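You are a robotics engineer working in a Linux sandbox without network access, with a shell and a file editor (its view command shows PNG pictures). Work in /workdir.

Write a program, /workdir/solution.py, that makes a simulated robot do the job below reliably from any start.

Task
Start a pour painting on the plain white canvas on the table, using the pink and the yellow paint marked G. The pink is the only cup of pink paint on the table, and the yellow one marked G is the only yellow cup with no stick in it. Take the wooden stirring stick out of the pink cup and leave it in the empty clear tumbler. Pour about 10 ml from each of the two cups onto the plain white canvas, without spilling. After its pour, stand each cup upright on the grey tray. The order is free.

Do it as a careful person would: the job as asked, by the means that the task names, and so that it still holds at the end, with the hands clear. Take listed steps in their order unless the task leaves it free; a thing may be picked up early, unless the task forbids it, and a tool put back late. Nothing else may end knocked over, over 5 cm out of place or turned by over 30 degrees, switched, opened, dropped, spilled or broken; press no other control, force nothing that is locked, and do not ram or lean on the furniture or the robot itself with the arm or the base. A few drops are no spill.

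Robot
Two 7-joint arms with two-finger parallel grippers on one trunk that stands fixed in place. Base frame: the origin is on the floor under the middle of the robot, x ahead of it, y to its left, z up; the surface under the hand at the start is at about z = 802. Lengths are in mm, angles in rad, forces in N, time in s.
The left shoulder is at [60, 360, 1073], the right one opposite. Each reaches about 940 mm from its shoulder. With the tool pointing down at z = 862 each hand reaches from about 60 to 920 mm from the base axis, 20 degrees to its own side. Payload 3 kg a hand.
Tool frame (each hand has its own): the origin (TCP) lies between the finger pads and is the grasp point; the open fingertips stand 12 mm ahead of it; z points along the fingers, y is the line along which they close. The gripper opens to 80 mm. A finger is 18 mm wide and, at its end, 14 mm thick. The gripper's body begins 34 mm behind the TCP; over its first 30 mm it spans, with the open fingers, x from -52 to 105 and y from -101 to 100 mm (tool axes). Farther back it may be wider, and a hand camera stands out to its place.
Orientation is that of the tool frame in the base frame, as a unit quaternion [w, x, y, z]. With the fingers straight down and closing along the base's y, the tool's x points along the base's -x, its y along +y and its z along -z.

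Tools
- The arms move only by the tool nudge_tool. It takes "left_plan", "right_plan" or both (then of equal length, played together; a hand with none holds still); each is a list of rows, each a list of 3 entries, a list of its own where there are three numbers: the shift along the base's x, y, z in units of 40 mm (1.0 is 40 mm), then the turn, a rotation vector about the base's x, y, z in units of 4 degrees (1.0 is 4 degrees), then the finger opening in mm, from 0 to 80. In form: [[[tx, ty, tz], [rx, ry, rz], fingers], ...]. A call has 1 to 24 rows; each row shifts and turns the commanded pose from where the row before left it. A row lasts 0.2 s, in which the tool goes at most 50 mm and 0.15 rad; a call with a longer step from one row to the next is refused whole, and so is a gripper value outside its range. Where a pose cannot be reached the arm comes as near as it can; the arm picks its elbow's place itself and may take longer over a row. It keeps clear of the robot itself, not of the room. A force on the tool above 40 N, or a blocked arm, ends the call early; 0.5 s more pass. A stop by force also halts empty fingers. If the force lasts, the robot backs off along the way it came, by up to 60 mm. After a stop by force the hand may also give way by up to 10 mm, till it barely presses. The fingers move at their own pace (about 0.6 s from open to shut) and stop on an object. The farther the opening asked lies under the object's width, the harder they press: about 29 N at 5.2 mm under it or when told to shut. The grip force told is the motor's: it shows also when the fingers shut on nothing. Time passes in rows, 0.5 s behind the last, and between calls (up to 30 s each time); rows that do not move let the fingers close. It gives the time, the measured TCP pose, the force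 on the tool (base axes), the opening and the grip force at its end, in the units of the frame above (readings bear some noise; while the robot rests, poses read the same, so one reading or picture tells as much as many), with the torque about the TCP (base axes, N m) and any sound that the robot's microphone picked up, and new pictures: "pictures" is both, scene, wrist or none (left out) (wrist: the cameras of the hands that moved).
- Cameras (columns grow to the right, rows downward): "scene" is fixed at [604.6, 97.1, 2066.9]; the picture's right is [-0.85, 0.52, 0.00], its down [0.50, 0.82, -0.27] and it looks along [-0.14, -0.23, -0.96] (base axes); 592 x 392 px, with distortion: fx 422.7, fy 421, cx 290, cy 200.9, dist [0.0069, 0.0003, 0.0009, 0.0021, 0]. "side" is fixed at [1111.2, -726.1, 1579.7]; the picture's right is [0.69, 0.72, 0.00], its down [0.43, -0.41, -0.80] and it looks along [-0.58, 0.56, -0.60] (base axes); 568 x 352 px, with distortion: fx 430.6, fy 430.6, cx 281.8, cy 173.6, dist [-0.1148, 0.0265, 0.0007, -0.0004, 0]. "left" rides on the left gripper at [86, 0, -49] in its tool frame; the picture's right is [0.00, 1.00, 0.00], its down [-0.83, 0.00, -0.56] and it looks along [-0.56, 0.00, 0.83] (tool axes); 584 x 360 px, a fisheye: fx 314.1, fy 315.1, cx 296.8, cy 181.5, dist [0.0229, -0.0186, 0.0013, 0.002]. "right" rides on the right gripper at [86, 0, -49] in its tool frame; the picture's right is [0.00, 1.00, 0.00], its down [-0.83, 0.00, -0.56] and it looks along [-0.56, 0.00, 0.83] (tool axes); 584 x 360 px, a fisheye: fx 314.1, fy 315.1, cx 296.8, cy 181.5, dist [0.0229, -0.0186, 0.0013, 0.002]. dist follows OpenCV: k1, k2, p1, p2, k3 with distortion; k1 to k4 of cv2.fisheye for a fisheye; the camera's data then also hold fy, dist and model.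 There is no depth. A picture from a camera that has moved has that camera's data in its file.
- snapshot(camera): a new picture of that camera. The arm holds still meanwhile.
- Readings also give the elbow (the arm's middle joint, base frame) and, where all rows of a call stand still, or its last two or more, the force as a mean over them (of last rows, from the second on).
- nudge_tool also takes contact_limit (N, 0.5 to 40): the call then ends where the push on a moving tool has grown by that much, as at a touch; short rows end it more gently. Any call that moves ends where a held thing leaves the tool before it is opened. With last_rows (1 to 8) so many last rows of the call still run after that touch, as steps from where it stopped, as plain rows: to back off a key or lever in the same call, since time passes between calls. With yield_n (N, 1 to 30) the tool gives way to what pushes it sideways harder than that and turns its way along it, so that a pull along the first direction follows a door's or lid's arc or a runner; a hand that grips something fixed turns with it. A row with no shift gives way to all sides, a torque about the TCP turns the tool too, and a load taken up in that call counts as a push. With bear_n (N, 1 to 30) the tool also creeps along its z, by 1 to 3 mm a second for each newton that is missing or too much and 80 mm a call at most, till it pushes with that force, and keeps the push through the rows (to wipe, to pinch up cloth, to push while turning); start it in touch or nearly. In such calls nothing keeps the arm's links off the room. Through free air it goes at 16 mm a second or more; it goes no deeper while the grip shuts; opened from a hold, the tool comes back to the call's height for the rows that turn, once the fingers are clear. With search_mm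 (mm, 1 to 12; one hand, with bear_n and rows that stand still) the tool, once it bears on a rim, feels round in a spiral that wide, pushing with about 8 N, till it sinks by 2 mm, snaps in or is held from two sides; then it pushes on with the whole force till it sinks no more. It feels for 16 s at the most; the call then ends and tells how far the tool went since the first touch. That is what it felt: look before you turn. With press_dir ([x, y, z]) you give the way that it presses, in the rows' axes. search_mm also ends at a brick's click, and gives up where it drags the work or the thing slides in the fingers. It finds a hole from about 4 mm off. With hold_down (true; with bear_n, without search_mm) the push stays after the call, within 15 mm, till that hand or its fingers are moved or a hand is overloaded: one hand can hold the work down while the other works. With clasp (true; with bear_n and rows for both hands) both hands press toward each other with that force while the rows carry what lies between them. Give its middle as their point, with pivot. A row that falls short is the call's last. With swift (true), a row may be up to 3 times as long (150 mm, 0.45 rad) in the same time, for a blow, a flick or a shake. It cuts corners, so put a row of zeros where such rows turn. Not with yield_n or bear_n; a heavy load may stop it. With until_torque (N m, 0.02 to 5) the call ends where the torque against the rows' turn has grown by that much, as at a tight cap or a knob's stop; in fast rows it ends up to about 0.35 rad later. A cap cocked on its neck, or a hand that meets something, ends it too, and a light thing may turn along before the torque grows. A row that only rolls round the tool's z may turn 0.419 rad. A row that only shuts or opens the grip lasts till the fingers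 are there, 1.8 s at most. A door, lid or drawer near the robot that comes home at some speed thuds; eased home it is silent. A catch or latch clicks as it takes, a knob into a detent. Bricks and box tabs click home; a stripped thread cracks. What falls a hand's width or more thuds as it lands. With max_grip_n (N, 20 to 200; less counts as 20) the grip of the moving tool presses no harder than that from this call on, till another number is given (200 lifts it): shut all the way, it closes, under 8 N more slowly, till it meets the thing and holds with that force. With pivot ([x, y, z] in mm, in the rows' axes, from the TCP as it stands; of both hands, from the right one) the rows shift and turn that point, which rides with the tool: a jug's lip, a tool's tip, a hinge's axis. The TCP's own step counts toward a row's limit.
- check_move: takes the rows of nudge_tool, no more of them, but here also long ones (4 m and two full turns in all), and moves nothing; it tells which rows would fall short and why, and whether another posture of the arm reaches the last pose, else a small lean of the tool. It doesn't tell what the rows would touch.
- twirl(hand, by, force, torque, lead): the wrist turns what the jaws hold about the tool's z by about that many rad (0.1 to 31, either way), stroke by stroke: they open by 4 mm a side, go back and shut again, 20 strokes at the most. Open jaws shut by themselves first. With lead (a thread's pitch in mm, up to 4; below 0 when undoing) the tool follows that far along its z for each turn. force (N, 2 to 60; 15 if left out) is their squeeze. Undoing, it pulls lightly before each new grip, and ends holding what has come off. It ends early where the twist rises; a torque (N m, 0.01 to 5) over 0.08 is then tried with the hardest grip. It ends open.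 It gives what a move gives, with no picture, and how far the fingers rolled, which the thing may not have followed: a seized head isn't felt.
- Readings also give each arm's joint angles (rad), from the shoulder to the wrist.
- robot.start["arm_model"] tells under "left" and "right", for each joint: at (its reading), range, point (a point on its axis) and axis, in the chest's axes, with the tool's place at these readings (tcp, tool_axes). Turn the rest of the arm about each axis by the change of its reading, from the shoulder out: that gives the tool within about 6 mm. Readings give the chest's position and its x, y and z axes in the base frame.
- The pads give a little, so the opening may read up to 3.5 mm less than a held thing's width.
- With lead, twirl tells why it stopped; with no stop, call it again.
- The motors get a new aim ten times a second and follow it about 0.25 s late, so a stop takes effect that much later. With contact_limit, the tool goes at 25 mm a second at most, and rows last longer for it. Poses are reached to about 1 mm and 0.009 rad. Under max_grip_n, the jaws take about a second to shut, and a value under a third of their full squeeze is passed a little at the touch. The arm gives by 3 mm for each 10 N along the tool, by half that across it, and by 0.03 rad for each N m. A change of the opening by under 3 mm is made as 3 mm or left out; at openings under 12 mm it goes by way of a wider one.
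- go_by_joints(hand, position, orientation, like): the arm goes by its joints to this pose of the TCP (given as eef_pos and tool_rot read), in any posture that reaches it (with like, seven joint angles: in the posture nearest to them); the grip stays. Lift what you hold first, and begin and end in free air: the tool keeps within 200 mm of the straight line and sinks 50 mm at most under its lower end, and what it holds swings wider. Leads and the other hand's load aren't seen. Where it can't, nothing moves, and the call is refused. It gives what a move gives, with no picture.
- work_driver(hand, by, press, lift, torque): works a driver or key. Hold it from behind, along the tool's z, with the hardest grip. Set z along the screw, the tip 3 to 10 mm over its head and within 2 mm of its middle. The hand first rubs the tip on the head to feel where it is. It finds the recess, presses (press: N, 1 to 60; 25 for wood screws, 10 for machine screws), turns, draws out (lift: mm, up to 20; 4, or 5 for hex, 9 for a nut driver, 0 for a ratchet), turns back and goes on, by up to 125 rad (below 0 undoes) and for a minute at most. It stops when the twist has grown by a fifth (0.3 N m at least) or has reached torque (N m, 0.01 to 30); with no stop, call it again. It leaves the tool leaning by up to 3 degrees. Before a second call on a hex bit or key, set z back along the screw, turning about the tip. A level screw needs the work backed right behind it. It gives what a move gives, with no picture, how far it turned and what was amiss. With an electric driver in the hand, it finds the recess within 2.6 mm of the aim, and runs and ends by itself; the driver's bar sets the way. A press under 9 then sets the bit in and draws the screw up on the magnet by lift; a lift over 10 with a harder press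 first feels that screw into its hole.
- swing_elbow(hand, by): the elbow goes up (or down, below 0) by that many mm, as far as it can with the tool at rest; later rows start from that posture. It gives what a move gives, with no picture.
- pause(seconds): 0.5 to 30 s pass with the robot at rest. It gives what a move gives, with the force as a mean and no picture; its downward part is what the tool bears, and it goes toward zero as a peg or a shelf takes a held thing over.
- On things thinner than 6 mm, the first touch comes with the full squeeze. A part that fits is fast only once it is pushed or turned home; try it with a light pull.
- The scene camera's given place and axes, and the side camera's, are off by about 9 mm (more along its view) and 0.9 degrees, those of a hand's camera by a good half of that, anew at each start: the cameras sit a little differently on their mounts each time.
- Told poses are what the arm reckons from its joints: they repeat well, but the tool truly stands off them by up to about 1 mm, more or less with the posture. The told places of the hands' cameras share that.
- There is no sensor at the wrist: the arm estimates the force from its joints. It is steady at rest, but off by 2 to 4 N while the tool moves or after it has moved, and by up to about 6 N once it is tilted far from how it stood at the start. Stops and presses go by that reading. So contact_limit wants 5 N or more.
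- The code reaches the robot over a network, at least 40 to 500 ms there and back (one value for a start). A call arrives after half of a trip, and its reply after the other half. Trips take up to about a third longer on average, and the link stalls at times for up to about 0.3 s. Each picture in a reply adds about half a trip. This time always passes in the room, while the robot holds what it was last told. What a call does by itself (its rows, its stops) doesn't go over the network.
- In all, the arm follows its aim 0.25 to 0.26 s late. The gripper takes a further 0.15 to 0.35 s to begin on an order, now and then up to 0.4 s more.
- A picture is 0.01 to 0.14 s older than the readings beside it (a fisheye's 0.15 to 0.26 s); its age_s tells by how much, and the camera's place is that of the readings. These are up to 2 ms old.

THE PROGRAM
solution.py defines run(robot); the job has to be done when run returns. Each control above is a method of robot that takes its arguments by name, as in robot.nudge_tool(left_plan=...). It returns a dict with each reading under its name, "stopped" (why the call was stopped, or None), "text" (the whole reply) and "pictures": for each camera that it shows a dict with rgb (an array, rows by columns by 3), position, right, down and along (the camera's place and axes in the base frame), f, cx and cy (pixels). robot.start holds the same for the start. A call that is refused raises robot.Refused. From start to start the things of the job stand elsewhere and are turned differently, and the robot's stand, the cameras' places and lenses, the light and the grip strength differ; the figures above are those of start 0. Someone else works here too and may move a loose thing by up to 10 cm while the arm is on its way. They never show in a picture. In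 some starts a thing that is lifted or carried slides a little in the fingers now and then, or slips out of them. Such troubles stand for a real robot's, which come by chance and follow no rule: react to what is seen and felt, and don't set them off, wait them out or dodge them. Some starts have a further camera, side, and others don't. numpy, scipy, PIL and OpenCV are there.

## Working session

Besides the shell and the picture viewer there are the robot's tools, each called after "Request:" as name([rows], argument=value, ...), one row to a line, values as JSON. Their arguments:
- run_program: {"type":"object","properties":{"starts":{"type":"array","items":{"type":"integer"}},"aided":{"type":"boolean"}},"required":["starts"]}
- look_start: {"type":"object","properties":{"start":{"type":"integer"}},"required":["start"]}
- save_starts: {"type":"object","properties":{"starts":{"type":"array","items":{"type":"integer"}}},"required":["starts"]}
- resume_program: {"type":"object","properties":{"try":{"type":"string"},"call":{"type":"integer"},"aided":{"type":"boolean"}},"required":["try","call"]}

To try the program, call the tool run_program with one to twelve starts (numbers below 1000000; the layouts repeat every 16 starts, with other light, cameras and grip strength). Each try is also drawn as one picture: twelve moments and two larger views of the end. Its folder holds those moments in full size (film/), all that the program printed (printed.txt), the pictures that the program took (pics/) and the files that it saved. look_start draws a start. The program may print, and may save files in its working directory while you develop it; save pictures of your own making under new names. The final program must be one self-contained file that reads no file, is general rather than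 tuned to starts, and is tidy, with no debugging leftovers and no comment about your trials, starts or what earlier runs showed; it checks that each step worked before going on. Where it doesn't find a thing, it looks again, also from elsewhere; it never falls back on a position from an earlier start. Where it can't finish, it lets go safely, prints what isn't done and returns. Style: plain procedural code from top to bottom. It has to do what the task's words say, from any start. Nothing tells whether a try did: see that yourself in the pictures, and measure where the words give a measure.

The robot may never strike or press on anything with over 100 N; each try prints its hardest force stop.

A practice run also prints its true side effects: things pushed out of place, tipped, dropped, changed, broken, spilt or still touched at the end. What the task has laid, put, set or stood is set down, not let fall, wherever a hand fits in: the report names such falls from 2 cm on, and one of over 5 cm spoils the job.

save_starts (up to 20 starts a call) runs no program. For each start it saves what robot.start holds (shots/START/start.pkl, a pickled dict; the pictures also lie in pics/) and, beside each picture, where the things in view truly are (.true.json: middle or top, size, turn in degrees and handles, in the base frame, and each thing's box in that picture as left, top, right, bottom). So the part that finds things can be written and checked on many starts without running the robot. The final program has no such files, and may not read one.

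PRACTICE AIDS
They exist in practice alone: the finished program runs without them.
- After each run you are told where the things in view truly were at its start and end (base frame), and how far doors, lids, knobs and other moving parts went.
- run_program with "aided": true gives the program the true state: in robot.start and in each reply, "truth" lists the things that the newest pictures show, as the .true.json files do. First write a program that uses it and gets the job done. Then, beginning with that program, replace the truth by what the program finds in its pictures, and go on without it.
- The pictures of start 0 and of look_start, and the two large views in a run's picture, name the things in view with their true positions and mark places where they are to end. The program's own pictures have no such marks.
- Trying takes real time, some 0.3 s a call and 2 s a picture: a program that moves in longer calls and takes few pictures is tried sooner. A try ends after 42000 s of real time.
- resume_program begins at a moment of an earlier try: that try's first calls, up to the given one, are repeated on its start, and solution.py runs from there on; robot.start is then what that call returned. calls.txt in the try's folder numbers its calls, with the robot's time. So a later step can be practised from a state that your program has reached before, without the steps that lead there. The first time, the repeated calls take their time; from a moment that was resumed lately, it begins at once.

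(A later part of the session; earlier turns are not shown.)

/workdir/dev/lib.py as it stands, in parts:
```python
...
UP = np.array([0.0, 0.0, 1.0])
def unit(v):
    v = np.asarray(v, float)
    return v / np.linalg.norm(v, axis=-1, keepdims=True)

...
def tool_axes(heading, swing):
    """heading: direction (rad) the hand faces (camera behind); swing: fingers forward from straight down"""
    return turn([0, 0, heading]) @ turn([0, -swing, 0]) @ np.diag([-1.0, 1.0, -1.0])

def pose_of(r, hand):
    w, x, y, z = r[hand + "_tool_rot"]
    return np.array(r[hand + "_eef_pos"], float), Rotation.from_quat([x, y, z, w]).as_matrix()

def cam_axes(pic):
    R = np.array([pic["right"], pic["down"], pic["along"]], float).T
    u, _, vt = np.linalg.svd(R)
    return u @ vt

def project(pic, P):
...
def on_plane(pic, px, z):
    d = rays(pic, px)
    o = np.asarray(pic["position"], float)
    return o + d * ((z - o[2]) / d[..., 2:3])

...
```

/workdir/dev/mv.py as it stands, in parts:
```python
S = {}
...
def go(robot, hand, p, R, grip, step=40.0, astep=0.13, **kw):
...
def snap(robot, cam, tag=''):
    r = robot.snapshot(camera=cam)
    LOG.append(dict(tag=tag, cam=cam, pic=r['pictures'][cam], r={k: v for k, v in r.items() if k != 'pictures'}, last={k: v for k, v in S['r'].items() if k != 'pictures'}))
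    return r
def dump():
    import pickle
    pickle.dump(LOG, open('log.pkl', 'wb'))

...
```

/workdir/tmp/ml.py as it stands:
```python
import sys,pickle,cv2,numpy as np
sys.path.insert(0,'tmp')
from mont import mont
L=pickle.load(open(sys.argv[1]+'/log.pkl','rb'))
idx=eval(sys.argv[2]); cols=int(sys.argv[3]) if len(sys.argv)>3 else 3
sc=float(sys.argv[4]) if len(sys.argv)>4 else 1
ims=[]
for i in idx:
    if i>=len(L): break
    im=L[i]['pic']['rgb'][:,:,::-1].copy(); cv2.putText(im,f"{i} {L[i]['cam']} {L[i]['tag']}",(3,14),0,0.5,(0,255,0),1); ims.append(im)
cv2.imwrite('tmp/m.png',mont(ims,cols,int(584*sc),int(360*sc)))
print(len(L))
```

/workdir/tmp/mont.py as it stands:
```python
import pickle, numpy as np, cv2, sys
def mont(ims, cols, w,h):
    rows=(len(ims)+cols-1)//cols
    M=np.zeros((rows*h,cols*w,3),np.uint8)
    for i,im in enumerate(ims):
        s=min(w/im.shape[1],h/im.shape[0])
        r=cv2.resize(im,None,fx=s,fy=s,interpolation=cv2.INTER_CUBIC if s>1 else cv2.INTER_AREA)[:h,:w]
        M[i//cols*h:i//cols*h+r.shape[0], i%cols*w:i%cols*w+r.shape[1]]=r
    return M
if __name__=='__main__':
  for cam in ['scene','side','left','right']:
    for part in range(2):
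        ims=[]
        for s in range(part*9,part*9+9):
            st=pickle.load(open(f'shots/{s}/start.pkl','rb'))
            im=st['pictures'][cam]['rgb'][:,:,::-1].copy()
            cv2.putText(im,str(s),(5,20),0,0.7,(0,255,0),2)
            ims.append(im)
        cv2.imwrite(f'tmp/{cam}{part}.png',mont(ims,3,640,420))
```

Request:
run_program(starts=[0,2,10,13], aided=true)

```text
start 0: the program ran to its end; ended at 34 s after 28 calls; force stops 0; side effects: none; picture: runs/004_start0/film.png
truly, at the start (base frame, mm): pink-tipped cup-g stirring stick middle [443.0, -267.0, 853.0], turned -12.0 degrees; plastic tumbler middle [337.0, -426.0, 836.0], turned 18.0 degrees; paint cup middle [459.0, -270.0, 836.0], turned -90.0 degrees; white canvas middle [842.0, -7.0, 868.0], turned -91.0 degrees; drip tray middle [326.0, -6.0, 811.0], turned -87.0 degrees; paint cup middle [344.0, 341.0, 835.0], turned -45.0 degrees; orange-tipped cup-g stirring stick middle [634.0, 73.0, 856.0], turned 99.0 degrees; paint cup middle [631.0, 89.0, 837.0], turned -90.0 degrees; yellow-tipped cup-p stirring stick middle [644.0, 249.0, 854.0], turned 36.0 degrees; paper cup middle [724.0, 138.0, 831.0], turned -58.0 degrees; paper cup middle [714.0, 66.0, 831.0], turned -82.0 degrees; paint cup middle [656.0, 258.0, 837.0], turned -90.0 degrees; orange-tipped cup-p stirring stick middle [660.0, 337.0, 854.0], turned -150.0 degrees; paper cup middle [731.0, 294.0, 831.0], turned -70.0 degrees; paint cup middle [647.0, 330.0, 837.0], turned -90.0 degrees; orange-tipped cup-a stirring stick middle [625.0, -361.0, 856.0], turned -108.0 degrees
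truly, at the end (base frame, mm): pink-tipped cup-g stirring stick middle [443.0, -267.0, 853.0], turned -12.0 degrees; plastic tumbler middle [337.0, -426.0, 836.0], turned 18.0 degrees; paint cup middle [459.0, -270.0, 836.0], turned -90.0 degrees; white canvas middle [842.0, -7.0, 868.0], turned -91.0 degrees; drip tray middle [326.0, -6.0, 811.0], turned -87.0 degrees; paint cup middle [344.0, 341.0, 835.0], turned -45.0 degrees; orange-tipped cup-a stirring stick middle [625.0, -361.0, 856.0], turned -108.0 degrees; paint cup middle [632.0, -200.0, 837.0], turned -90.0 degrees; yellow-tipped cup-l stirring stick middle [644.0, -192.0, 854.0], turned -147.0 degrees; plastic tumbler middle [631.0, 410.0, 838.0], turned -90.0 degrees; orange-tipped cup-l stirring stick middle [616.0, -129.0, 854.0], turned -9.0 degrees; paint cup middle [620.0, -377.0, 837.0], turned -90.0 degrees; paint cup middle [647.0, 330.0, 837.0], turned -90.0 degrees; yellow-tipped cup-p stirring stick middle [644.0, 249.0, 854.0], turned 36.0 degrees; orange-tipped cup-p stirring stick middle [660.0, 337.0, 854.0], turned -150.0 degrees; paint cup middle [631.0, -131.0, 837.0], turned -90.0 degrees

start 2: the program ran to its end; ended at 33 s after 28 calls; force stops 0; side effects: none; picture: runs/004_start2/film.png
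truly, at the start (base frame, mm): pink-tipped cup-g stirring stick middle [443.0, -217.0, 853.0], turned -12.0 degrees; plastic tumbler middle [436.0, -366.0, 836.0], turned 108.0 degrees; paint cup middle [459.0, -220.0, 836.0], turned -90.0 degrees; white canvas middle [842.0, 43.0, 868.0], turned -91.0 degrees; drip tray middle [340.0, 40.0, 811.0], turned -90.0 degrees; paint cup middle [540.0, 450.0, 837.0], turned 5.0 degrees; orange-tipped cup-a stirring stick middle [625.0, -311.0, 856.0], turned -108.0 degrees; yellow-tipped cup-l stirring stick middle [644.0, -142.0, 854.0], turned -147.0 degrees; paint cup middle [620.0, -327.0, 837.0], turned -90.0 degrees; paint cup middle [632.0, -150.0, 837.0], turned -90.0 degrees; orange-tipped cup-l stirring stick middle [616.0, -79.0, 854.0], turned -9.0 degrees; orange-tipped cup-g stirring stick middle [634.0, 122.0, 856.0], turned 99.0 degrees; yellow-tipped cup-a stirring stick middle [635.0, -398.0, 856.0], turned -114.0 degrees; yellow-tipped cup-p stirring stick middle [644.0, 299.0, 854.0], turned 36.0 degrees; paint cup middle [631.0, 139.0, 837.0], turned -90.0 degrees; paint cup middle [631.0, -81.0, 837.0], turned -90.0 degrees
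truly, at the end (base frame, mm): pink-tipped cup-g stirring stick middle [443.0, -217.0, 853.0], turned -12.0 degrees; plastic tumbler middle [436.0, -366.0, 836.0], turned 108.0 degrees; paint cup middle [459.0, -220.0, 836.0], turned -90.0 degrees; white canvas middle [842.0, 43.0, 868.0], turned -91.0 degrees; drip tray middle [340.0, 40.0, 811.0], turned -90.0 degrees; paint cup middle [540.0, 450.0, 837.0], turned 5.0 degrees; plastic tumbler middle [631.0, 460.0, 838.0], turned -90.0 degrees; orange-tipped cup-p stirring stick middle [660.0, 387.0, 854.0], turned -150.0 degrees; paint cup middle [647.0, 380.0, 837.0], turned -90.0 degrees; plastic tumbler middle [724.0, 453.0, 838.0], turned -90.0 degrees; teal-tipped stirring stick middle [734.0, 465.0, 848.0], turned -129.0 degrees; yellow-tipped cup-p stirring stick middle [644.0, 299.0, 854.0], turned 36.0 degrees; paint cup middle [656.0, 308.0, 837.0], turned -90.0 degrees; paper cup middle [731.0, 344.0, 831.0], turned -70.0 degrees; plastic tumbler middle [768.0, 518.0, 837.0], turned -90.0 degrees; orange-tipped cup-a stirring stick middle [625.0, -311.0, 856.0], turned -108.0 degrees

start 10: the program ran to its end; ended at 36 s after 28 calls; force stops 0; side effects: none; picture: runs/004_start10/film.png
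truly, at the start (base frame, mm): pink-tipped cup-g stirring stick middle [443.0, -267.0, 853.0], turned -12.0 degrees; plastic tumbler middle [320.0, -515.0, 836.0], turned 0.0 degrees; paint cup middle [459.0, -270.0, 836.0], turned -90.0 degrees; white canvas middle [842.0, -7.0, 868.0], turned -91.0 degrees; drip tray middle [340.0, -10.0, 811.0], turned -90.0 degrees; paint cup middle [244.0, 265.0, 835.0], turned -134.0 degrees; orange-tipped cup-g stirring stick middle [634.0, 73.0, 856.0], turned 99.0 degrees; paint cup middle [631.0, 89.0, 837.0], turned -90.0 degrees; orange-tipped cup-l stirring stick middle [616.0, -129.0, 854.0], turned -9.0 degrees; paper cup middle [714.0, 66.0, 831.0], turned -82.0 degrees; paint cup middle [631.0, -131.0, 837.0], turned -90.0 degrees; paper cup middle [714.0, -91.0, 831.0], turned -75.0 degrees; yellow-tipped cup-l stirring stick middle [644.0, -192.0, 854.0], turned -147.0 degrees; orange-tipped cup-a stirring stick middle [625.0, -361.0, 856.0], turned -108.0 degrees; paper cup middle [724.0, 138.0, 831.0], turned -58.0 degrees; yellow-tipped cup-p stirring stick middle [644.0, 249.0, 854.0], turned 36.0 degrees
truly, at the end (base frame, mm): pink-tipped cup-g stirring stick middle [443.0, -267.0, 853.0], turned -12.0 degrees; plastic tumbler middle [320.0, -515.0, 836.0], turned 0.0 degrees; paint cup middle [459.0, -270.0, 836.0], turned -90.0 degrees; white canvas middle [842.0, -7.0, 868.0], turned -91.0 degrees; drip tray middle [340.0, -10.0, 811.0], turned -90.0 degrees; paint cup middle [244.0, 265.0, 835.0], turned -134.0 degrees; orange-tipped cup-a stirring stick middle [625.0, -361.0, 856.0], turned -108.0 degrees; paint cup middle [632.0, -200.0, 837.0], turned -90.0 degrees; yellow-tipped cup-l stirring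 stick middle [644.0, -192.0, 854.0], turned -147.0 degrees; orange-tipped cup-l stirring stick middle [616.0, -129.0, 854.0], turned -9.0 degrees; paint cup middle [620.0, -377.0, 837.0], turned -90.0 degrees; paint cup middle [631.0, -131.0, 837.0], turned -90.0 degrees; yellow-tipped cup-a stirring stick middle [635.0, -448.0, 856.0], turned -114.0 degrees; paint cup middle [628.0, -463.0, 837.0], turned -90.0 degrees; paper cup middle [725.0, -313.0, 831.0], turned -90.0 degrees; paper cup middle [722.0, -166.0, 831.0], turned -85.0 degrees
c2 left err (np.float64(4.754877462098396), np.float64(16.894689807194347)) [-0.894, -1.525, 0.929, 3.032, 1.063, 2.005, 0.328] chest axes: [[1.0, 0.0, 0.0], [0.0, 1.0, 0.0], [0.0, 0.0, 1.0]]
c2 right err (np.float64(0.3895872105082638), np.float64(7.046573116483514)) [-0.023, -0.288, 0.18, 2.594, 0.398, 0.909, 1.162] chest axes: [[1.0, 0.0, 0.0], [0.0, 1.0, 0.0], [0.0, 0.0, 1.0]]

start 13: the program ran to its end; ended at 37 s after 28 calls; force stops 0; side effects: none; picture: runs/004_start13/film.png
truly, at the start (base frame, mm): pink-tipped cup-g stirring stick middle [443.0, -267.0, 853.0], turned -12.0 degrees; plastic tumbler middle [242.0, -277.0, 836.0], turned 90.0 degrees; paint cup middle [459.0, -270.0, 836.0], turned -90.0 degrees; white canvas middle [842.0, -7.0, 868.0], turned -91.0 degrees; drip tray middle [340.0, -10.0, 811.0], turned -90.0 degrees; paint cup middle [354.0, 397.0, 835.0], turned 84.0 degrees; yellow-tipped cup-p stirring stick middle [644.0, 249.0, 854.0], turned 36.0 degrees; orange-tipped cup-g stirring stick middle [634.0, 72.0, 856.0], turned 99.0 degrees; orange-tipped cup-a stirring stick middle [625.0, -361.0, 856.0], turned -108.0 degrees; paper cup middle [724.0,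 138.0, 831.0], turned -58.0 degrees; paint cup middle [631.0, 89.0, 837.0], turned -90.0 degrees; paint cup middle [656.0, 258.0, 837.0], turned -90.0 degrees; yellow-tipped cup-a stirring stick middle [634.0, -448.0, 856.0], turned -114.0 degrees; paint cup middle [620.0, -377.0, 837.0], turned -90.0 degrees; paper cup middle [714.0, 65.0, 831.0], turned -82.0 degrees; orange-tipped cup-p stirring stick middle [660.0, 337.0, 854.0], turned -150.0 degrees
truly, at the end (base frame, mm): pink-tipped cup-g stirring stick middle [443.0, -267.0, 853.0], turned -12.0 degrees; plastic tumbler middle [242.0, -277.0, 836.0], turned 90.0 degrees; paint cup middle [459.0, -270.0, 836.0], turned -90.0 degrees; white canvas middle [842.0, -7.0, 868.0], turned -91.0 degrees; drip tray middle [340.0, -10.0, 811.0], turned -90.0 degrees; paint cup middle [354.0, 397.0, 835.0], turned 84.0 degrees; plastic tumbler middle [631.0, 410.0, 838.0], turned -90.0 degrees; paint cup middle [632.0, -200.0, 837.0], turned -90.0 degrees; yellow-tipped cup-l stirring stick middle [644.0, -192.0, 854.0], turned -147.0 degrees; orange-tipped cup-l stirring stick middle [616.0, -129.0, 854.0], turned -9.0 degrees; paint cup middle [620.0, -377.0, 837.0], turned -90.0 degrees; paint cup middle [647.0, 330.0, 837.0], turned -90.0 degrees; orange-tipped cup-p stirring stick middle [660.0, 337.0, 854.0], turned -150.0 degrees; paint cup middle [631.0, -131.0, 837.0], turned -90.0 degrees; yellow-tipped cup-p stirring stick middle [644.0, 249.0, 854.0], turned 36.0 degrees; paint cup middle [656.0, 258.0, 837.0], turned -90.0 degrees
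```

```bash
cd /workdir
python3 tmp/ml.py runs/004_start2 "[4,5,6,10,11,13,12,15,17,18,19,21]"
```

```text
22
```

View /workdir/tmp/m.png

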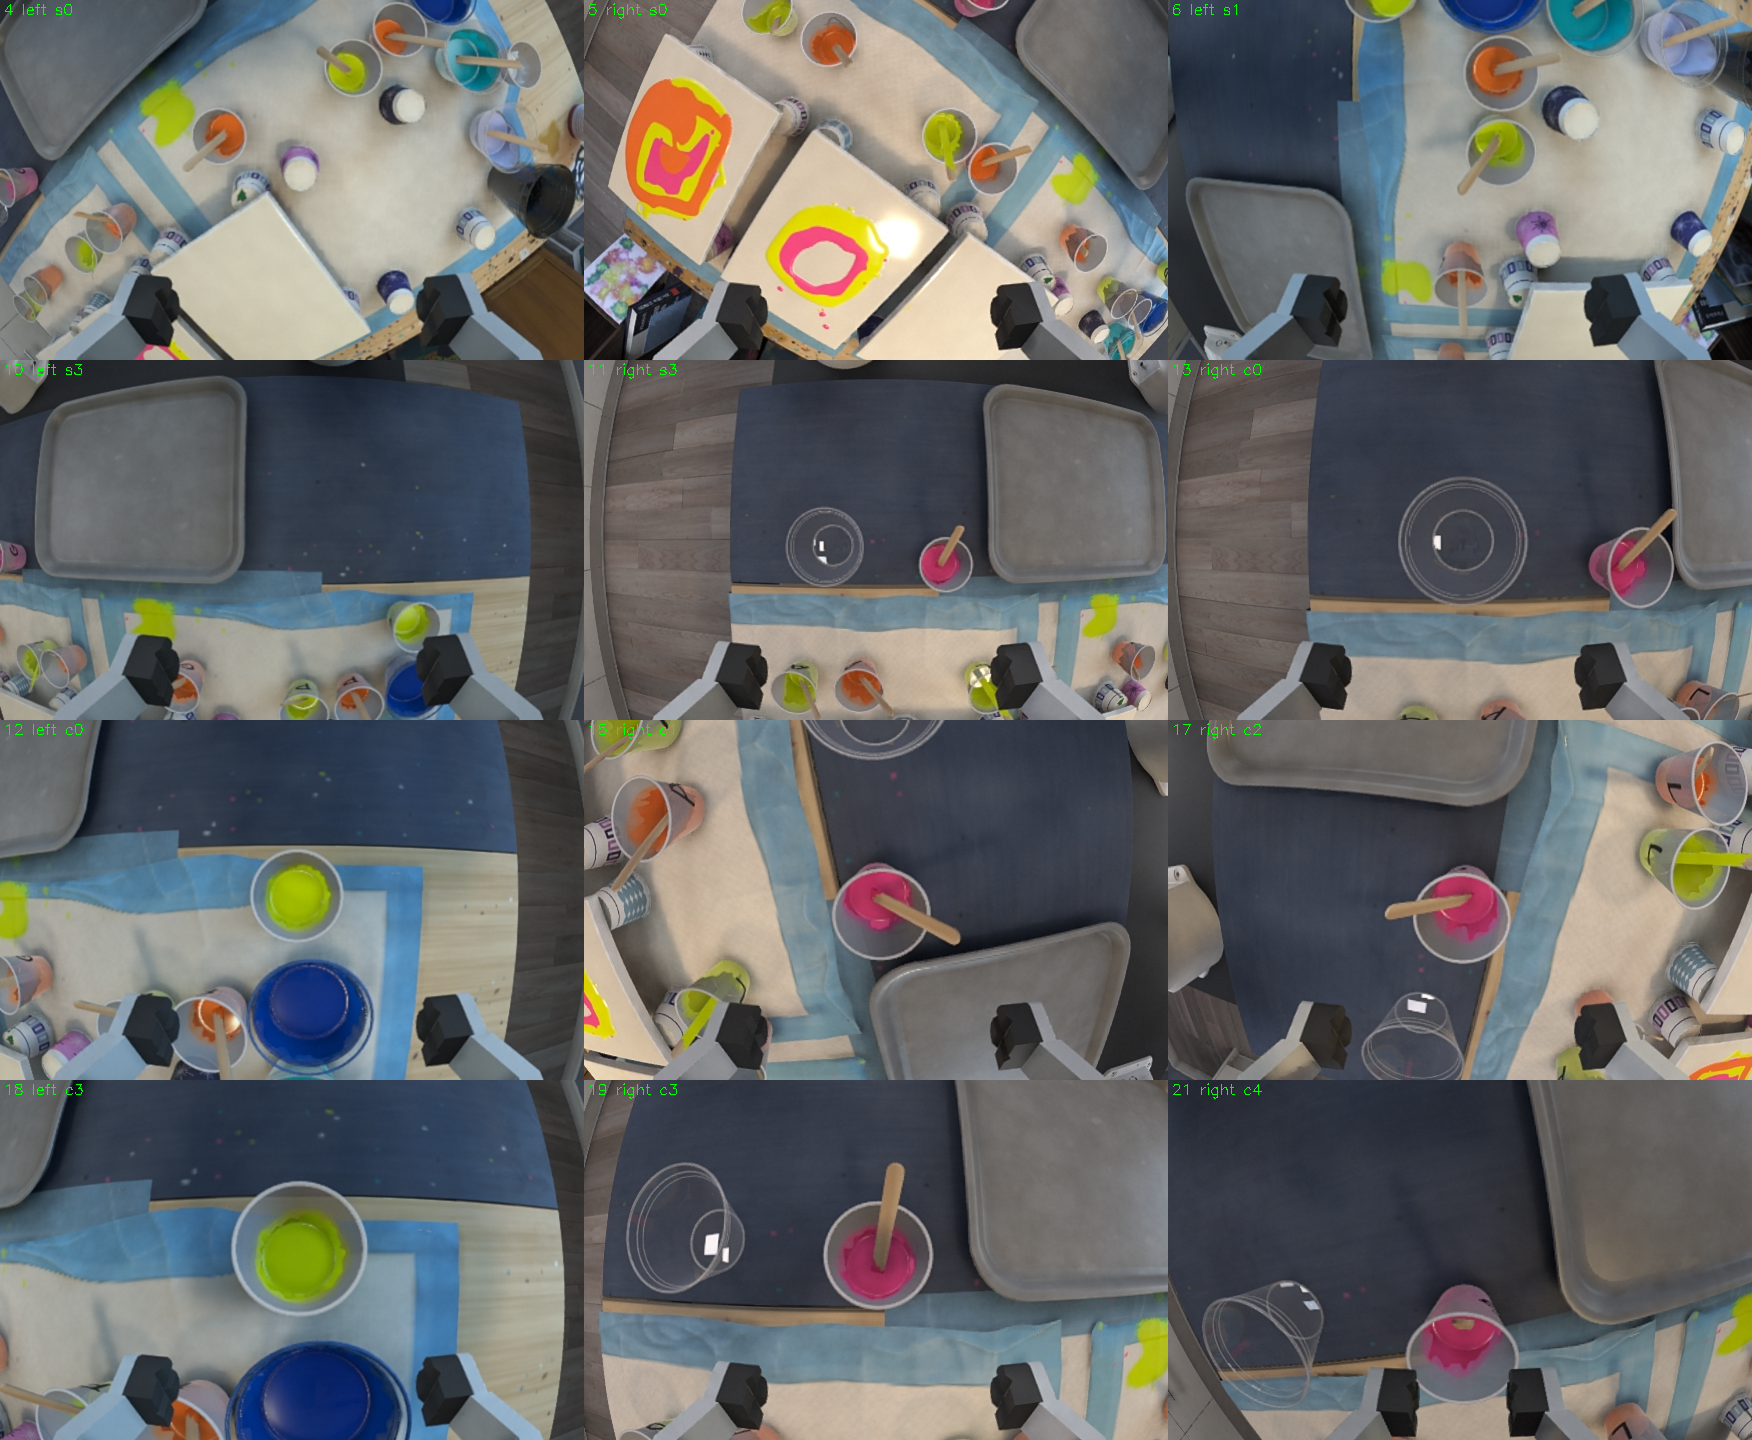

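```bash
cd /workdir && cat > dev/cal.py <<'E'
import sys; sys.path.insert(0,'dev'); sys.path.insert(0,'tmp')
from lib import *
import pickle, time
np.set_printoptions(precision=2,suppress=True,linewidth=170)

def load(run):
    L=pickle.load(open(run+'/log.pkl','rb'))
    out=[]
    for e in L:
        if e['cam'] not in ('left','right'): continue
        p=dict(e['pic']); p['hand']=e['cam']; p['tag']=e['tag']; p['truth']=e['r'].get('truth'); p['last']=e['last']
        p['tool']=pose_of(e['last'],e['cam'])
        out.append(p)
    return out

def visible(pic, uv):
    h,w=pic['rgb'].shape[:2]
    u,v=uv[...,0],uv[...,1]
    ok=(u>2)&(u<w-3)&(v>2)&(v<h-3)
    du=np.abs(u-pic['cx'])
    return ok&~((v>245)&(du>75)&(du<170+(v-245)*1.0))

def sample(pic,P,img=None):
    uv=project(pic,P).astype(np.float32)
    img=pic['rgb'].astype(np.float32) if img is None else img
    return cv2.remap(img,uv[...,0],uv[...,1],cv2.INTER_CUBIC,borderMode=cv2.BORDER_REPLICATE),visible(pic,uv),uv

def grid(x0,x1,y0,y1,z,step):
    xs,ys=np.meshgrid(np.arange(x0,x1,step),np.arange(y0,y1,step),indexing='ij')
    return np.stack([xs,ys,np.full(xs.shape,float(z))],-1)

def features(pic):
    st=1.25
    P=grid(200,1080,-680,680,820,st)
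    im,ok,_=sample(pic,P)
    g=np.clip(im[...,2]*0.6+im[...,0]*0.4,0,255).astype(np.uint8)
    ok=cv2.erode(ok.astype(np.uint8),np.ones((13,13),np.uint8))
    sift=cv2.SIFT_create(1200,contrastThreshold=0.02,enable_precise_upscale=True)
    kp=sift.detect(g,ok)
    kp=list({k.pt:k for k in kp if k.size<14}.values())
    for k in kp: k.angle=0
    kp,des=sift.compute(g,kp)
    if des is None: return None
    pt=np.array([k.pt for k in kp])
    W=np.c_[200+pt[:,1]*st,-680+pt[:,0]*st,np.full(len(pt),820)]
    return unit(W-pic['position']),des

def cross_rays(o1,d1,o2,d2):
    n=np.cross(d1,d2); s=np.linalg.norm(n,axis=-1); n=n/s[...,None]
    b=o2-o1
    t1=np.sum(np.cross(b,d2)*n,-1)/s; t2=np.sum(np.cross(b,d1)*n,-1)/s
    return (o1+d1*t1[...,None]+o2+d2*t2[...,None])/2,np.sum(b*n,-1),s

def matches(pics):
    for p in pics:
        if 'F' not in p: p['F']=features(p)
    bf=cv2.BFMatcher(cv2.NORM_L2,crossCheck=True)
    out=[]
    for i,a in enumerate(pics):
        for j,b in enumerate(pics[:i]):
            if a['F'] is None or b['F'] is None: continue
            m=[(x.queryIdx,x.trainIdx) for x in bf.match(a['F'][1],b['F'][1]) if x.distance<200]
            if not m: continue
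            m=np.array(m); d1=a['F'][0][m[:,0]]; d2=b['F'][0][m[:,1]]
            X,gap,s=cross_rays(a['position'],d1,b['position'],d2)
            ok=(np.abs(gap)<30)&(np.abs(X[:,2]-830)*s<50)
            for k in np.flatnonzero(ok): out.append((i,j,*(d1[k]@cam_axes(a)),*(d2[k]@cam_axes(b))))
    return np.array(out)

def calibrate(pics,per=True,plane=True,verbose=False):
    M=matches(pics)
    I,J=M[:,0].astype(int),M[:,1].astype(int)
    O=np.array([p['position'] for p in pics]); A=np.array([cam_axes(p) for p in pics])
    H=np.array([p['hand']=='right' for p in pics]).astype(int)
    n=len(pics)
    def geom(x):
        c=x[:12].reshape(2,6)[H]
        if len(x)>12: c=c+x[12:].reshape(n,6)
        o=O+np.einsum('nij,nj->ni',A,c[:,:3]); R=A@Rotation.from_rotvec(c[:,3:],degrees=True).as_matrix()
        return cross_rays(o[I],np.einsum('nij,nj->ni',R[I],M[:,2:5]),o[J],np.einsum('nij,nj->ni',R[J],M[:,5:8]))
    def res(x,sc,flat):
        X,gap,s=geom(x)
        r=np.r_[gap,((X[:,2]-802)*s)[flat]*0.5]/sc
        r=np.sign(r)*np.sqrt(np.log1p(r*r))
        pr=x/np.r_[[4,4,5,.5,.5,.5]*2,[.3,.3,.3,.03,.03,.03]*n][:len(x)]
        return np.r_[r,pr]
    x=np.zeros(12); flat=np.zeros(len(M),bool)
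    for sc in (5,1.5):
        x=least_squares(res,x,args=(sc,flat)).x
    X,gap,s=geom(x)
    if plane: flat=(np.abs(X[:,2]-802)<6)&(np.abs(gap)<2)
    if per: x=np.r_[x,np.zeros(6*n)]
    x=least_squares(res,x,args=(0.7,flat)).x
    X,gap,s=geom(x)
    if verbose:
        g=(np.abs(gap)<1)&(s>0.3)
        print('n',len(M),'inl',(np.abs(gap)<1).sum(),'mad',np.median(np.abs(gap)),'z',np.median(X[g&(np.abs(X[:,2]-802)<8),2]),np.median(X[g&(np.abs(X[:,2]-876)<8),2]), 'per',np.std(x[12:].reshape(-1,6),0) if per else '')
    return x[:12].reshape(2,6)

def fixed(p,c):
    c=c[int(p['hand']=='right')]
    A=cam_axes(p); q=dict(p); q['position']=p['position']+A@c[:3]
    R=A@Rotation.from_rotvec(c[3:],degrees=True).as_matrix()
    q['right'],q['down'],q['along']=R.T
    return q

if __name__=='__main__':
    for s in (0,2,10,13):
        P=load(f'runs/004_start{s}')
        t=time.time()
        c=calibrate(P,verbose=True); print(s,'all',c.ravel(),time.time()-t)
        np.save(f'tmp/cal{s}.npy',c)
        print('  noplane',(calibrate(P,plane=False,verbose=True)-c).ravel())
        Q=[p for p in P if p['tag'][0]=='s']
        print('  survey',(calibrate(Q)-c).ravel())
        print('  survey noper',(calibrate(Q,per=False,verbose=True)-c).ravel())
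        print('  survey noper noplane',(calibrate(Q,per=False,plane=False)-c).ravel())
        print('  survey no s2',(calibrate([p for p in Q if p['tag']!='s2'],per=False)-c).ravel())
E
python3 dev/cal.py
```

```text
n 1594 inl 935 mad 0.7165676500372857 z 801.9547352615459 873.0771531818228 per [0.13 0.12 0.11 0.01 0.01 0.02]
0 all [ 3.19 -0.67 -4.9   0.13 -0.3  -0.63  2.98  0.95  4.41 -0.25 -0.31 -0.89] 6.186531066894531
n 1594 inl 933 mad 0.7042844556869072 z 801.49755150409 872.8986128701034 per [0.13 0.12 0.09 0.01 0.01 0.02]
  noplane [ 0.04 -0.17  0.68  0.   -0.02 -0.01  0.04 -0.11  0.17 -0.01 -0.    0.01]
  survey [ 0.04  0.01  0.43 -0.   -0.01  0.02  0.27  0.19 -0.18  0.03 -0.02  0.03]
n 878 inl 518 mad 0.7141132539595625 z 801.7811613761537 874.0684242299891 per 
  survey noper [-0.07 -0.6   0.81 -0.06 -0.01 -0.03  0.44  0.32 -0.08  0.04 -0.04  0.03]
  survey noper noplane [-0.08 -0.79  1.4  -0.04 -0.02 -0.05  0.48  0.35  0.08  0.05 -0.04  0.01]
  survey no s2 [ 0.13 -0.44  1.06 -0.06 -0.03 -0.02  1.09  0.33 -0.38  0.05 -0.11  0.06]
n 1691 inl 1220 mad 0.39363481562964253 z 801.8580970538186 872.5997650274237 per [0.16 0.18 0.17 0.01 0.01 0.02]
2 all [ 0.12  1.7   5.44 -0.62 -0.04  0.11  1.05 -3.07 -0.94 -0.85  0.08 -0.03] 5.757573127746582
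n 1691 inl 1222 mad 0.3959661477639598 z 801.066129468303 871.8665749971534 per [0.16 0.12 0.15 0.01 0.01 0.02]
  noplane [ 0.03 -0.18  0.9  -0.   -0.01 -0.01  0.1  -0.2   0.8  -0.01 -0.01 -0.01]
  survey [ 0.06  0.09  0.03  0.02  0.    0.01  0.17  0.39 -0.26  0.05  0.01 -0.01]
n 728 inl 525 mad 0.5233065746653374 z 801.8766765163189 873.0746820504297 per 
  survey noper [-0.04 -0.02  0.11  0.    0.02  0.01  0.19  0.56 -0.18  0.07  0.01 -0.02]
  survey noper noplane [-0.   -0.03  0.23  0.    0.01  0.02  0.3   0.47  0.17  0.07 -0.   -0.02]
  survey no s2 [-0.25  0.18  0.24  0.02  0.04  0.04  0.28  0.82 -0.18  0.1   0.02 -0.  ]
n 1112 inl 686 mad 0.6547904205691193 z 801.8463587074925 872.9585151085857 per [0.12 0.15 0.13 0.01 0.01 0.01]
10 all [-4.71  0.77  0.17  0.16 -0.01 -0.2   1.83  3.79  1.6   0.19 -0.02 -0.05] 5.282540321350098
n 1112 inl 687 mad 0.6458521426375148 z 801.5659628996186 872.8198082401111 per [0.12 0.14 0.14 0.01 0.01 0.01]
  noplane [ 0.03 -0.25  0.41 -0.03 -0.01  0.01  0.1  -0.13  0.32 -0.01 -0.01  0.01]
  survey [ 0.16  0.48  0.04  0.06 -0.01 -0.01 -0.11  0.53  0.02  0.05  0.02 -0.01]
n 669 inl 390 mad 0.7375017413908245 z 801.8016586023467 874.2193916758251 per 
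  survey noper [ 0.41  0.65 -0.24  0.07 -0.01 -0.   -0.68 -0.61  0.47 -0.09  0.1   0.03]
  survey noper noplane [ 0.43  0.56 -0.53  0.04 -0.01  0.02 -0.31 -0.61  0.25 -0.09  0.04  0.  ]
  survey no s2 [ 0.21  1.65  0.12  0.23 -0.05 -0.05 -0.89 -0.57  1.49 -0.08  0.18  0.01]
n 1621 inl 1007 mad 0.6466268095863761 z 801.8450844683834 874.6026843170963 per [0.2  0.14 0.1  0.01 0.02 0.01]
13 all [-3.63 -3.88 -3.43  0.07  0.43 -0.12  2.68  8.23  4.56  0.   -0.24 -0.22] 6.152489900588989
n 1621 inl 1007 mad 0.6367535420710153 z 801.4392292105842 874.2193057995445 per [0.19 0.12 0.1  0.01 0.01 0.01]
  noplane [ 0.09 -0.17  0.5  -0.   -0.02 -0.   -0.04 -0.2   0.36 -0.01  0.01  0.01]
  survey [ 0.3   0.54  0.52  0.05 -0.03  0.03  0.02 -0.36 -0.03 -0.03 -0.01  0.03]
n 995 inl 602 mad 0.7519594370546707 z 801.6931137135796 875.0478901827305 per 
  survey noper [ 0.05 -0.01  0.73 -0.01 -0.02  0.02 -0.6  -0.37  0.68 -0.03  0.07  0.08]
  survey noper noplane [ 0.09 -0.02  1.08  0.01 -0.03  0.01 -0.63 -0.31  0.95 -0.    0.08  0.08]
  survey no s2 [ 0.29  0.24  0.86  0.   -0.05  0.07 -0.29 -0.38  0.26  0.01  0.06  0.12]
```

```bash
cd /workdir && cat > tmp/geo.py <<'E'
import sys; sys.path.insert(0,'dev')
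from cal import *
from mont import mont
c=np.load('tmp/cal0.npy')
A=[fixed(p,c) for p in load('runs/004_start0')]
B=[fixed(p,c) for p in load('runs/002_start0')]
C=[fixed(p,c) for p in load('runs/003_start0')]
V=[p for p in A if p['hand']=='left' and p['tag'][0]=='c']+[B[1],B[3]]
def ring_pts(pic,cen,r0,w=3):
    a=np.linspace(0,2*np.pi,90,endpoint=False); rr=np.arange(r0-w-2,r0+w+2,0.1)
    P=np.array(cen)+np.stack([np.cos(a)[:,None]*rr,np.sin(a)[:,None]*rr,np.zeros((90,len(rr)))],-1)
    im,ok,uv=sample(pic,P)
    g=im[...,2]
    from scipy.ndimage import gaussian_filter1d as gf
    e=-gf(g,4,axis=1,order=1)
    k=e[:,20:-20].argmax(1)+20; i=np.arange(90)
    return uv[i,k][ok.all(1)]
pts=[ring_pts(p,[344,341,870],30.5) for p in V]
def res(x):
    return np.concatenate([np.linalg.norm(on_plane(p,u,x[2])[:,:2]-x[:2],axis=1)-x[3] for p,u in zip(V,pts)])
f=least_squares(res,[344,341,870,31],loss='cauchy',f_scale=0.5); print('rim outer',f.x,np.median(np.abs(f.fun)))
for p,u in zip(V,pts):
    q=on_plane(p,u,f.x[2])[:,:2]
    print(p['tag'],least_squares(lambda x:np.linalg.norm(q-x[:2],axis=1)-x[2],[344,341,31],loss='cauchy',f_scale=.3).x)
ims=[]
# side view rectified on a vertical plane through the axis
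p=B[2]; cen=np.array([f.x[0],f.x[1],800]); d=unit((cen-p['position'])*[1,1,0]); s=np.cross(d,UP)
zz,ss=np.meshgrid(np.arange(80,-10,-0.15),np.arange(-45,45,0.15),indexing='ij')
im,_,_=sample(p,cen+ss[...,None]*s+zz[...,None]*UP); im=np.clip(im,0,255).astype(np.uint8)[:,:,::-1].copy()
for z in range(0,80,10):
    for x in range(-40,41,10): cv2.circle(im,(int((x+45)/.15),int((80-z)/.15)),1,(0,0,255),-1)
ims.append(im); print(p['position']-cen)
for p in (V[4],B[3]):
    for z in (815,):
        im,_,_=sample(p,grid(cen[0]-30,cen[0]+30,cen[1]-30,cen[1]+30,z,0.1)); im=np.clip((im-[110,120,0])*3+100,0,255).astype(np.uint8)[:,:,::-1].copy()
        for a in np.arange(0,6.28,0.2618): cv2.circle(im,(int(300+200*np.cos(a)),int(300+200*np.sin(a))),1,(0,0,255),-1)
        ims.append(im); print(p['position']-cen)
cv2.imwrite('tmp/m.png',mont(ims,3,600,600))
E
python3 tmp/geo.py
```

```text
rim outer [343.74 341.32 870.43  32.92] 0.10008000951274454
c0 [343.82 341.38  32.93]
c1 [343.87 341.26  32.93]
c2 [343.55 341.21  32.89]
c3 [343.68 341.35  32.86]
c4 [343.76 341.47  32.84]
hover [343.77 341.14  33.12]
atgrasp [344.12 341.6   33.17]
[  70.66 -303.03  119.71]
[ 16.52   3.17 199.94]
[-51.1    3.57 145.23]
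```

View /workdir/tmp/m.png

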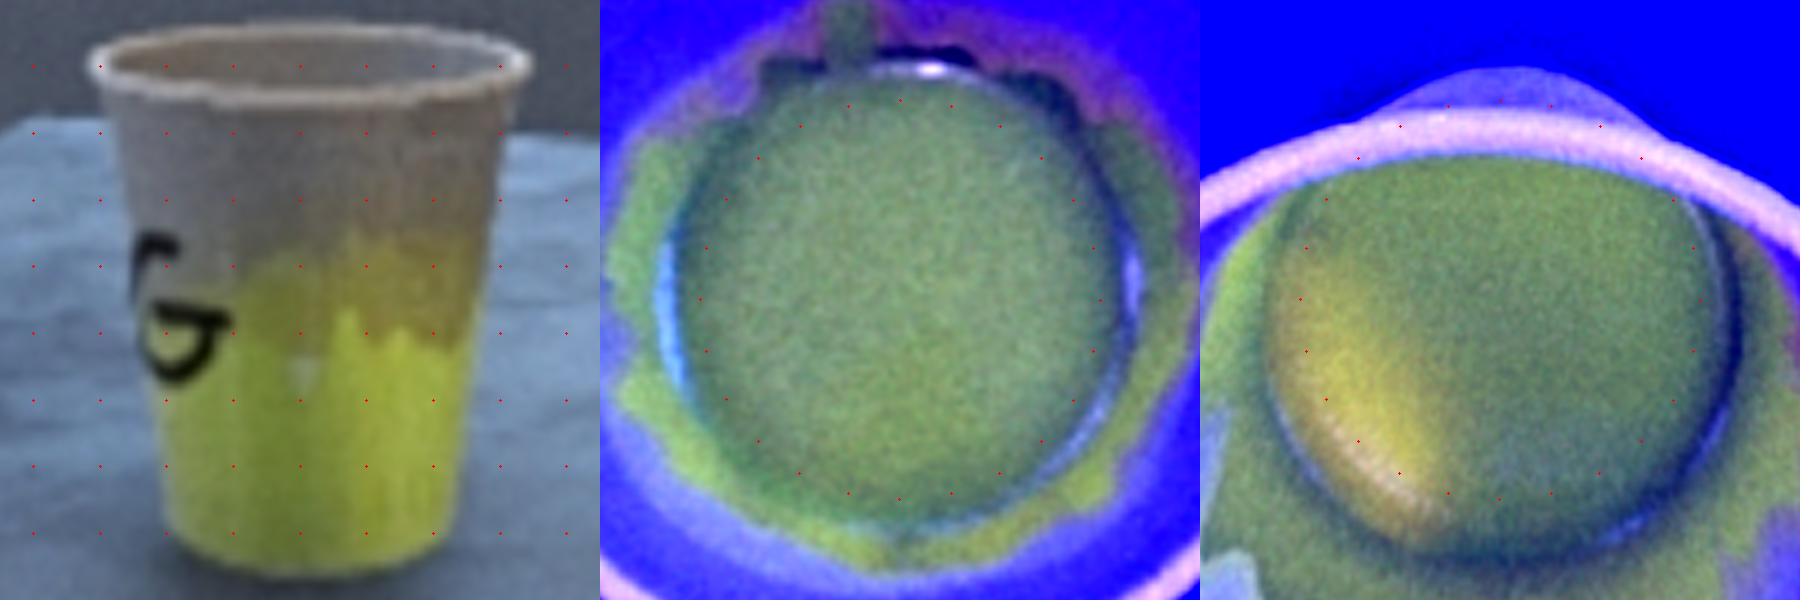

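```bash
cd /workdir && cat > dev/e4.py <<'E'

def run(robot):
    S['r'] = robot.pause(seconds=0.5)
    try:
        main(robot)
    finally:
        dump()

def main(robot):
    rad = math.radians
    R = tool_axes(0, rad(-30))
    hd = -0.2
    lip = np.array([850, 190, 876+70.0])
    lip_t = R.T @ np.array([-31.0, 0, 14])
    def to(th, **kw):
        R2 = tool_axes(hd, rad(th - 30))
        go(robot, 'left', lip - R2 @ lip_t, R2, 0, **kw)
    to(68, step=15, astep=0.03)
    go(robot, 'right', [770, 20, 1020], tool_axes(rad(55), rad(5)), 80)
    to(78, step=10, astep=0.02)
    for i in range(12):
        snap(robot, 'right', f't{i}')
        if i % 3 == 0: snap(robot, 'left', f't{i}')
        S['r'] = robot.pause(seconds=0.5)
    to(50, step=30, astep=0.13)
    for t in (0.5, 2, 5, 20, 30):
        snap(robot, 'right', f'after')
        S['r'] = robot.pause(seconds=t)
    snap(robot, 'right', f'after')
    snap(robot, 'left', f'after')
E
cat dev/lib.py dev/mv.py dev/e4.py > solution.py
```

```text
(no output)
```

Request:
resume_program(try="runs/002_start0", call=72, aided=true)

```text
start 0: the program ran to its end; ended at 175 s after 45 calls; force stops 0; side effects: cup G yellow tipped; cup G yellow is still touched; picture: runs/005_start0/film.png
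truly, at the start (base frame, mm): pink-tipped cup-g stirring stick middle [443.0, -267.0, 853.0], turned -12.0 degrees; plastic tumbler middle [337.0, -426.0, 836.0], turned 18.0 degrees; paint cup middle [459.0, -270.0, 836.0], turned -90.0 degrees; white canvas middle [842.0, -7.0, 868.0], turned -91.0 degrees; drip tray middle [326.0, -6.0, 811.0], turned -87.0 degrees; paint cup middle [344.0, 341.0, 835.0], turned -45.0 degrees; orange-tipped cup-g stirring stick middle [634.0, 73.0, 856.0], turned 99.0 degrees; paint cup middle [631.0, 89.0, 837.0], turned -90.0 degrees; yellow-tipped cup-p stirring stick middle [644.0, 249.0, 854.0], turned 36.0 degrees; paper cup middle [724.0, 138.0, 831.0], turned -58.0 degrees; paper cup middle [714.0, 66.0, 831.0], turned -82.0 degrees; paint cup middle [656.0, 258.0, 837.0], turned -90.0 degrees; orange-tipped cup-p stirring stick middle [660.0, 337.0, 854.0], turned -150.0 degrees; paper cup middle [731.0, 294.0, 831.0], turned -70.0 degrees; paint cup middle [647.0, 330.0, 837.0], turned -90.0 degrees; orange-tipped cup-a stirring stick middle [625.0, -361.0, 856.0], turned -108.0 degrees
truly, at the end (base frame, mm): pink-tipped cup-g stirring stick middle [443.0, -267.0, 853.0], turned -12.0 degrees; plastic tumbler middle [337.0, -426.0, 836.0], turned 18.0 degrees; paint cup middle [459.0, -270.0, 836.0], turned -90.0 degrees; white canvas middle [842.0, -7.0, 868.0], turned -91.0 degrees; drip tray middle [326.0, -6.0, 811.0], turned -87.0 degrees; paint cup middle [894.0, 180.0, 947.0], turned -71.0 degrees; paper cup middle [968.0, 150.0, 831.0], turned -50.0 degrees; paper cup middle [945.0, 69.0, 831.0], turned -89.0 degrees; paper cup middle [953.0, 305.0, 831.0], turned -90.0 degrees; paper cup middle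 [714.0, 66.0, 831.0], turned -82.0 degrees; paper cup middle [724.0, 138.0, 831.0], turned -58.0 degrees; orange-tipped cup-g stirring stick middle [634.0, 73.0, 856.0], turned 99.0 degrees; paper cup middle [731.0, 294.0, 831.0], turned -70.0 degrees; paper cup middle [714.0, -91.0, 831.0], turned -75.0 degrees; plastic tumbler middle [925.0, 393.0, 863.0], turned -90.0 degrees; paint cup middle [631.0, 89.0, 837.0], turned -90.0 degrees
left t 92.6 err [ 0.2 -0.4  0.2] [ 0.21 -0.17 -0.12] q [0.171, 0.771, 0.045, 1.442, -0.112, 0.267, 0.087] F [-0.3, -0.9, -0.6] w 49.9 16.2
right t 94.9 err [0.1 0.6 1. ] [0.1  0.01 0.08] q [0.496, 1.019, -0.035, 0.63, 0.072, 1.414, -0.492] F [-0.3, -2.2, 0.3] w 79.9 0.0
left t 97.7 err [ 1.1 -0.5 -0.7] [-0.23  0.35 -0.09] q [0.187, 0.761, 0.016, 1.548, -0.12, 0.002, 0.115] F [0.3, -1.0, -0.8] w 49.9 15.8
left t 114.0 err [-1.   0.5 -0.1] [ 0.24 -0.41 -0.03] q [0.168, 0.902, 0.073, 1.087, -0.087, 0.801, 0.051] F [-1.1, -0.7, 1.1] w 49.9 16.0
```

```bash
cd /workdir && python3 tmp/ml.py runs/005_start0 "[1,5,9,13,15,21]"
```

```text
23
```

View /workdir/tmp/m.png

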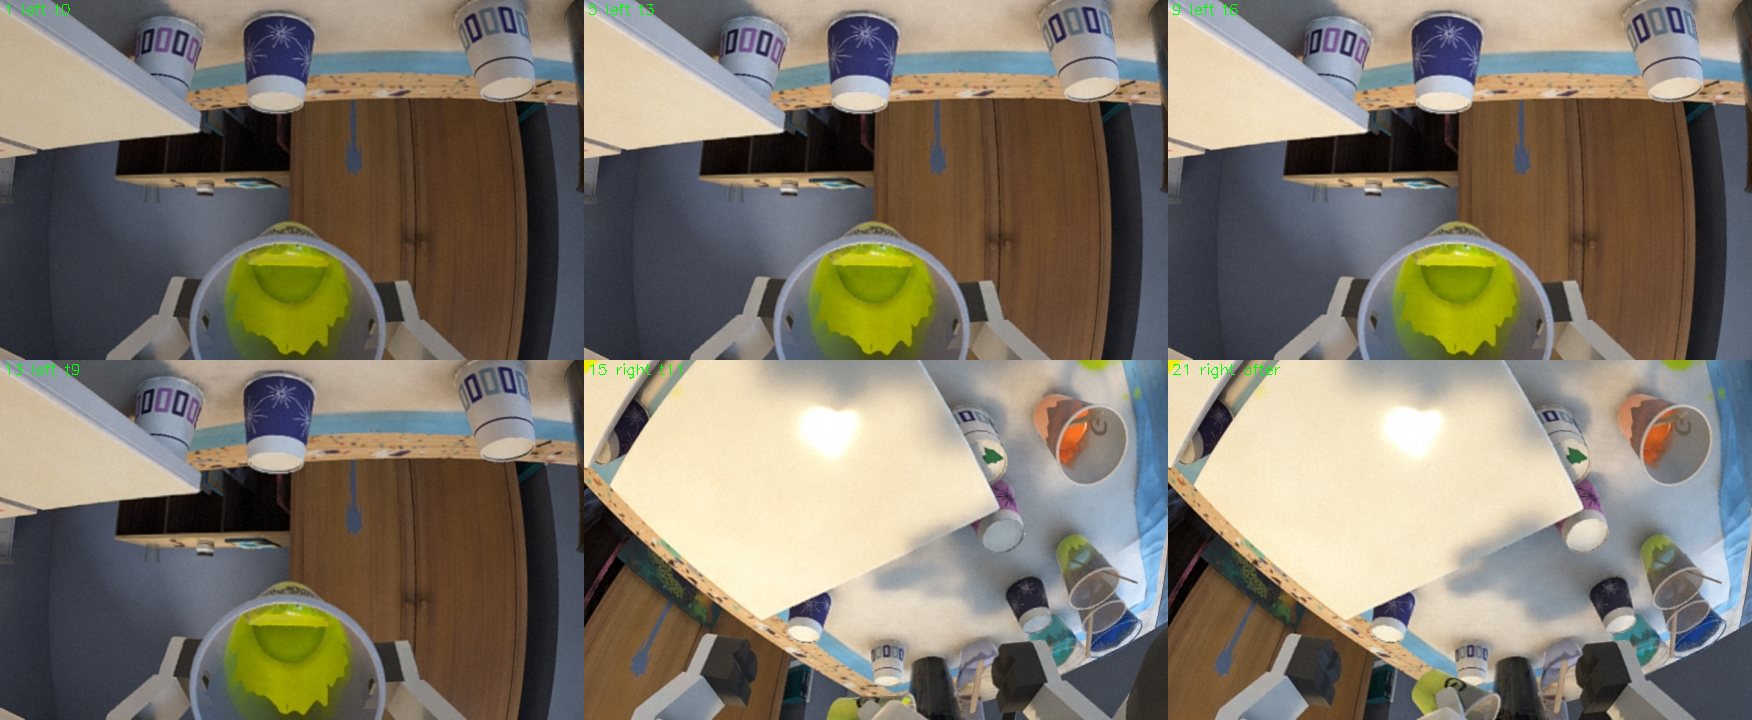

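```bash
cd /workdir && sed -n 70,80p runs/005_start0/calls.txt | cut -c1-80; sed -i 's/^    to(68, step=15, astep=0.03)$//; s/to(78, step/to(79, step/; s/\[770, 20, 1020\], tool_axes(rad(55), rad(5))/[770, 50, 1030], tool_axes(rad(50), rad(12))/' dev/e4.py; cat dev/lib.py dev/mv.py dev/e4.py > solution.py
```

```text
70 87.8 s pause
71 87.8 s snapshot
72 87.9 s snapshot
73 89.0 s pause
74 92.6 s nudge_tool
75 94.9 s nudge_tool
76 97.7 s nudge_tool
77 97.7 s snapshot
78 97.8 s snapshot
79 99.0 s pause
80 99.0 s snapshot
```

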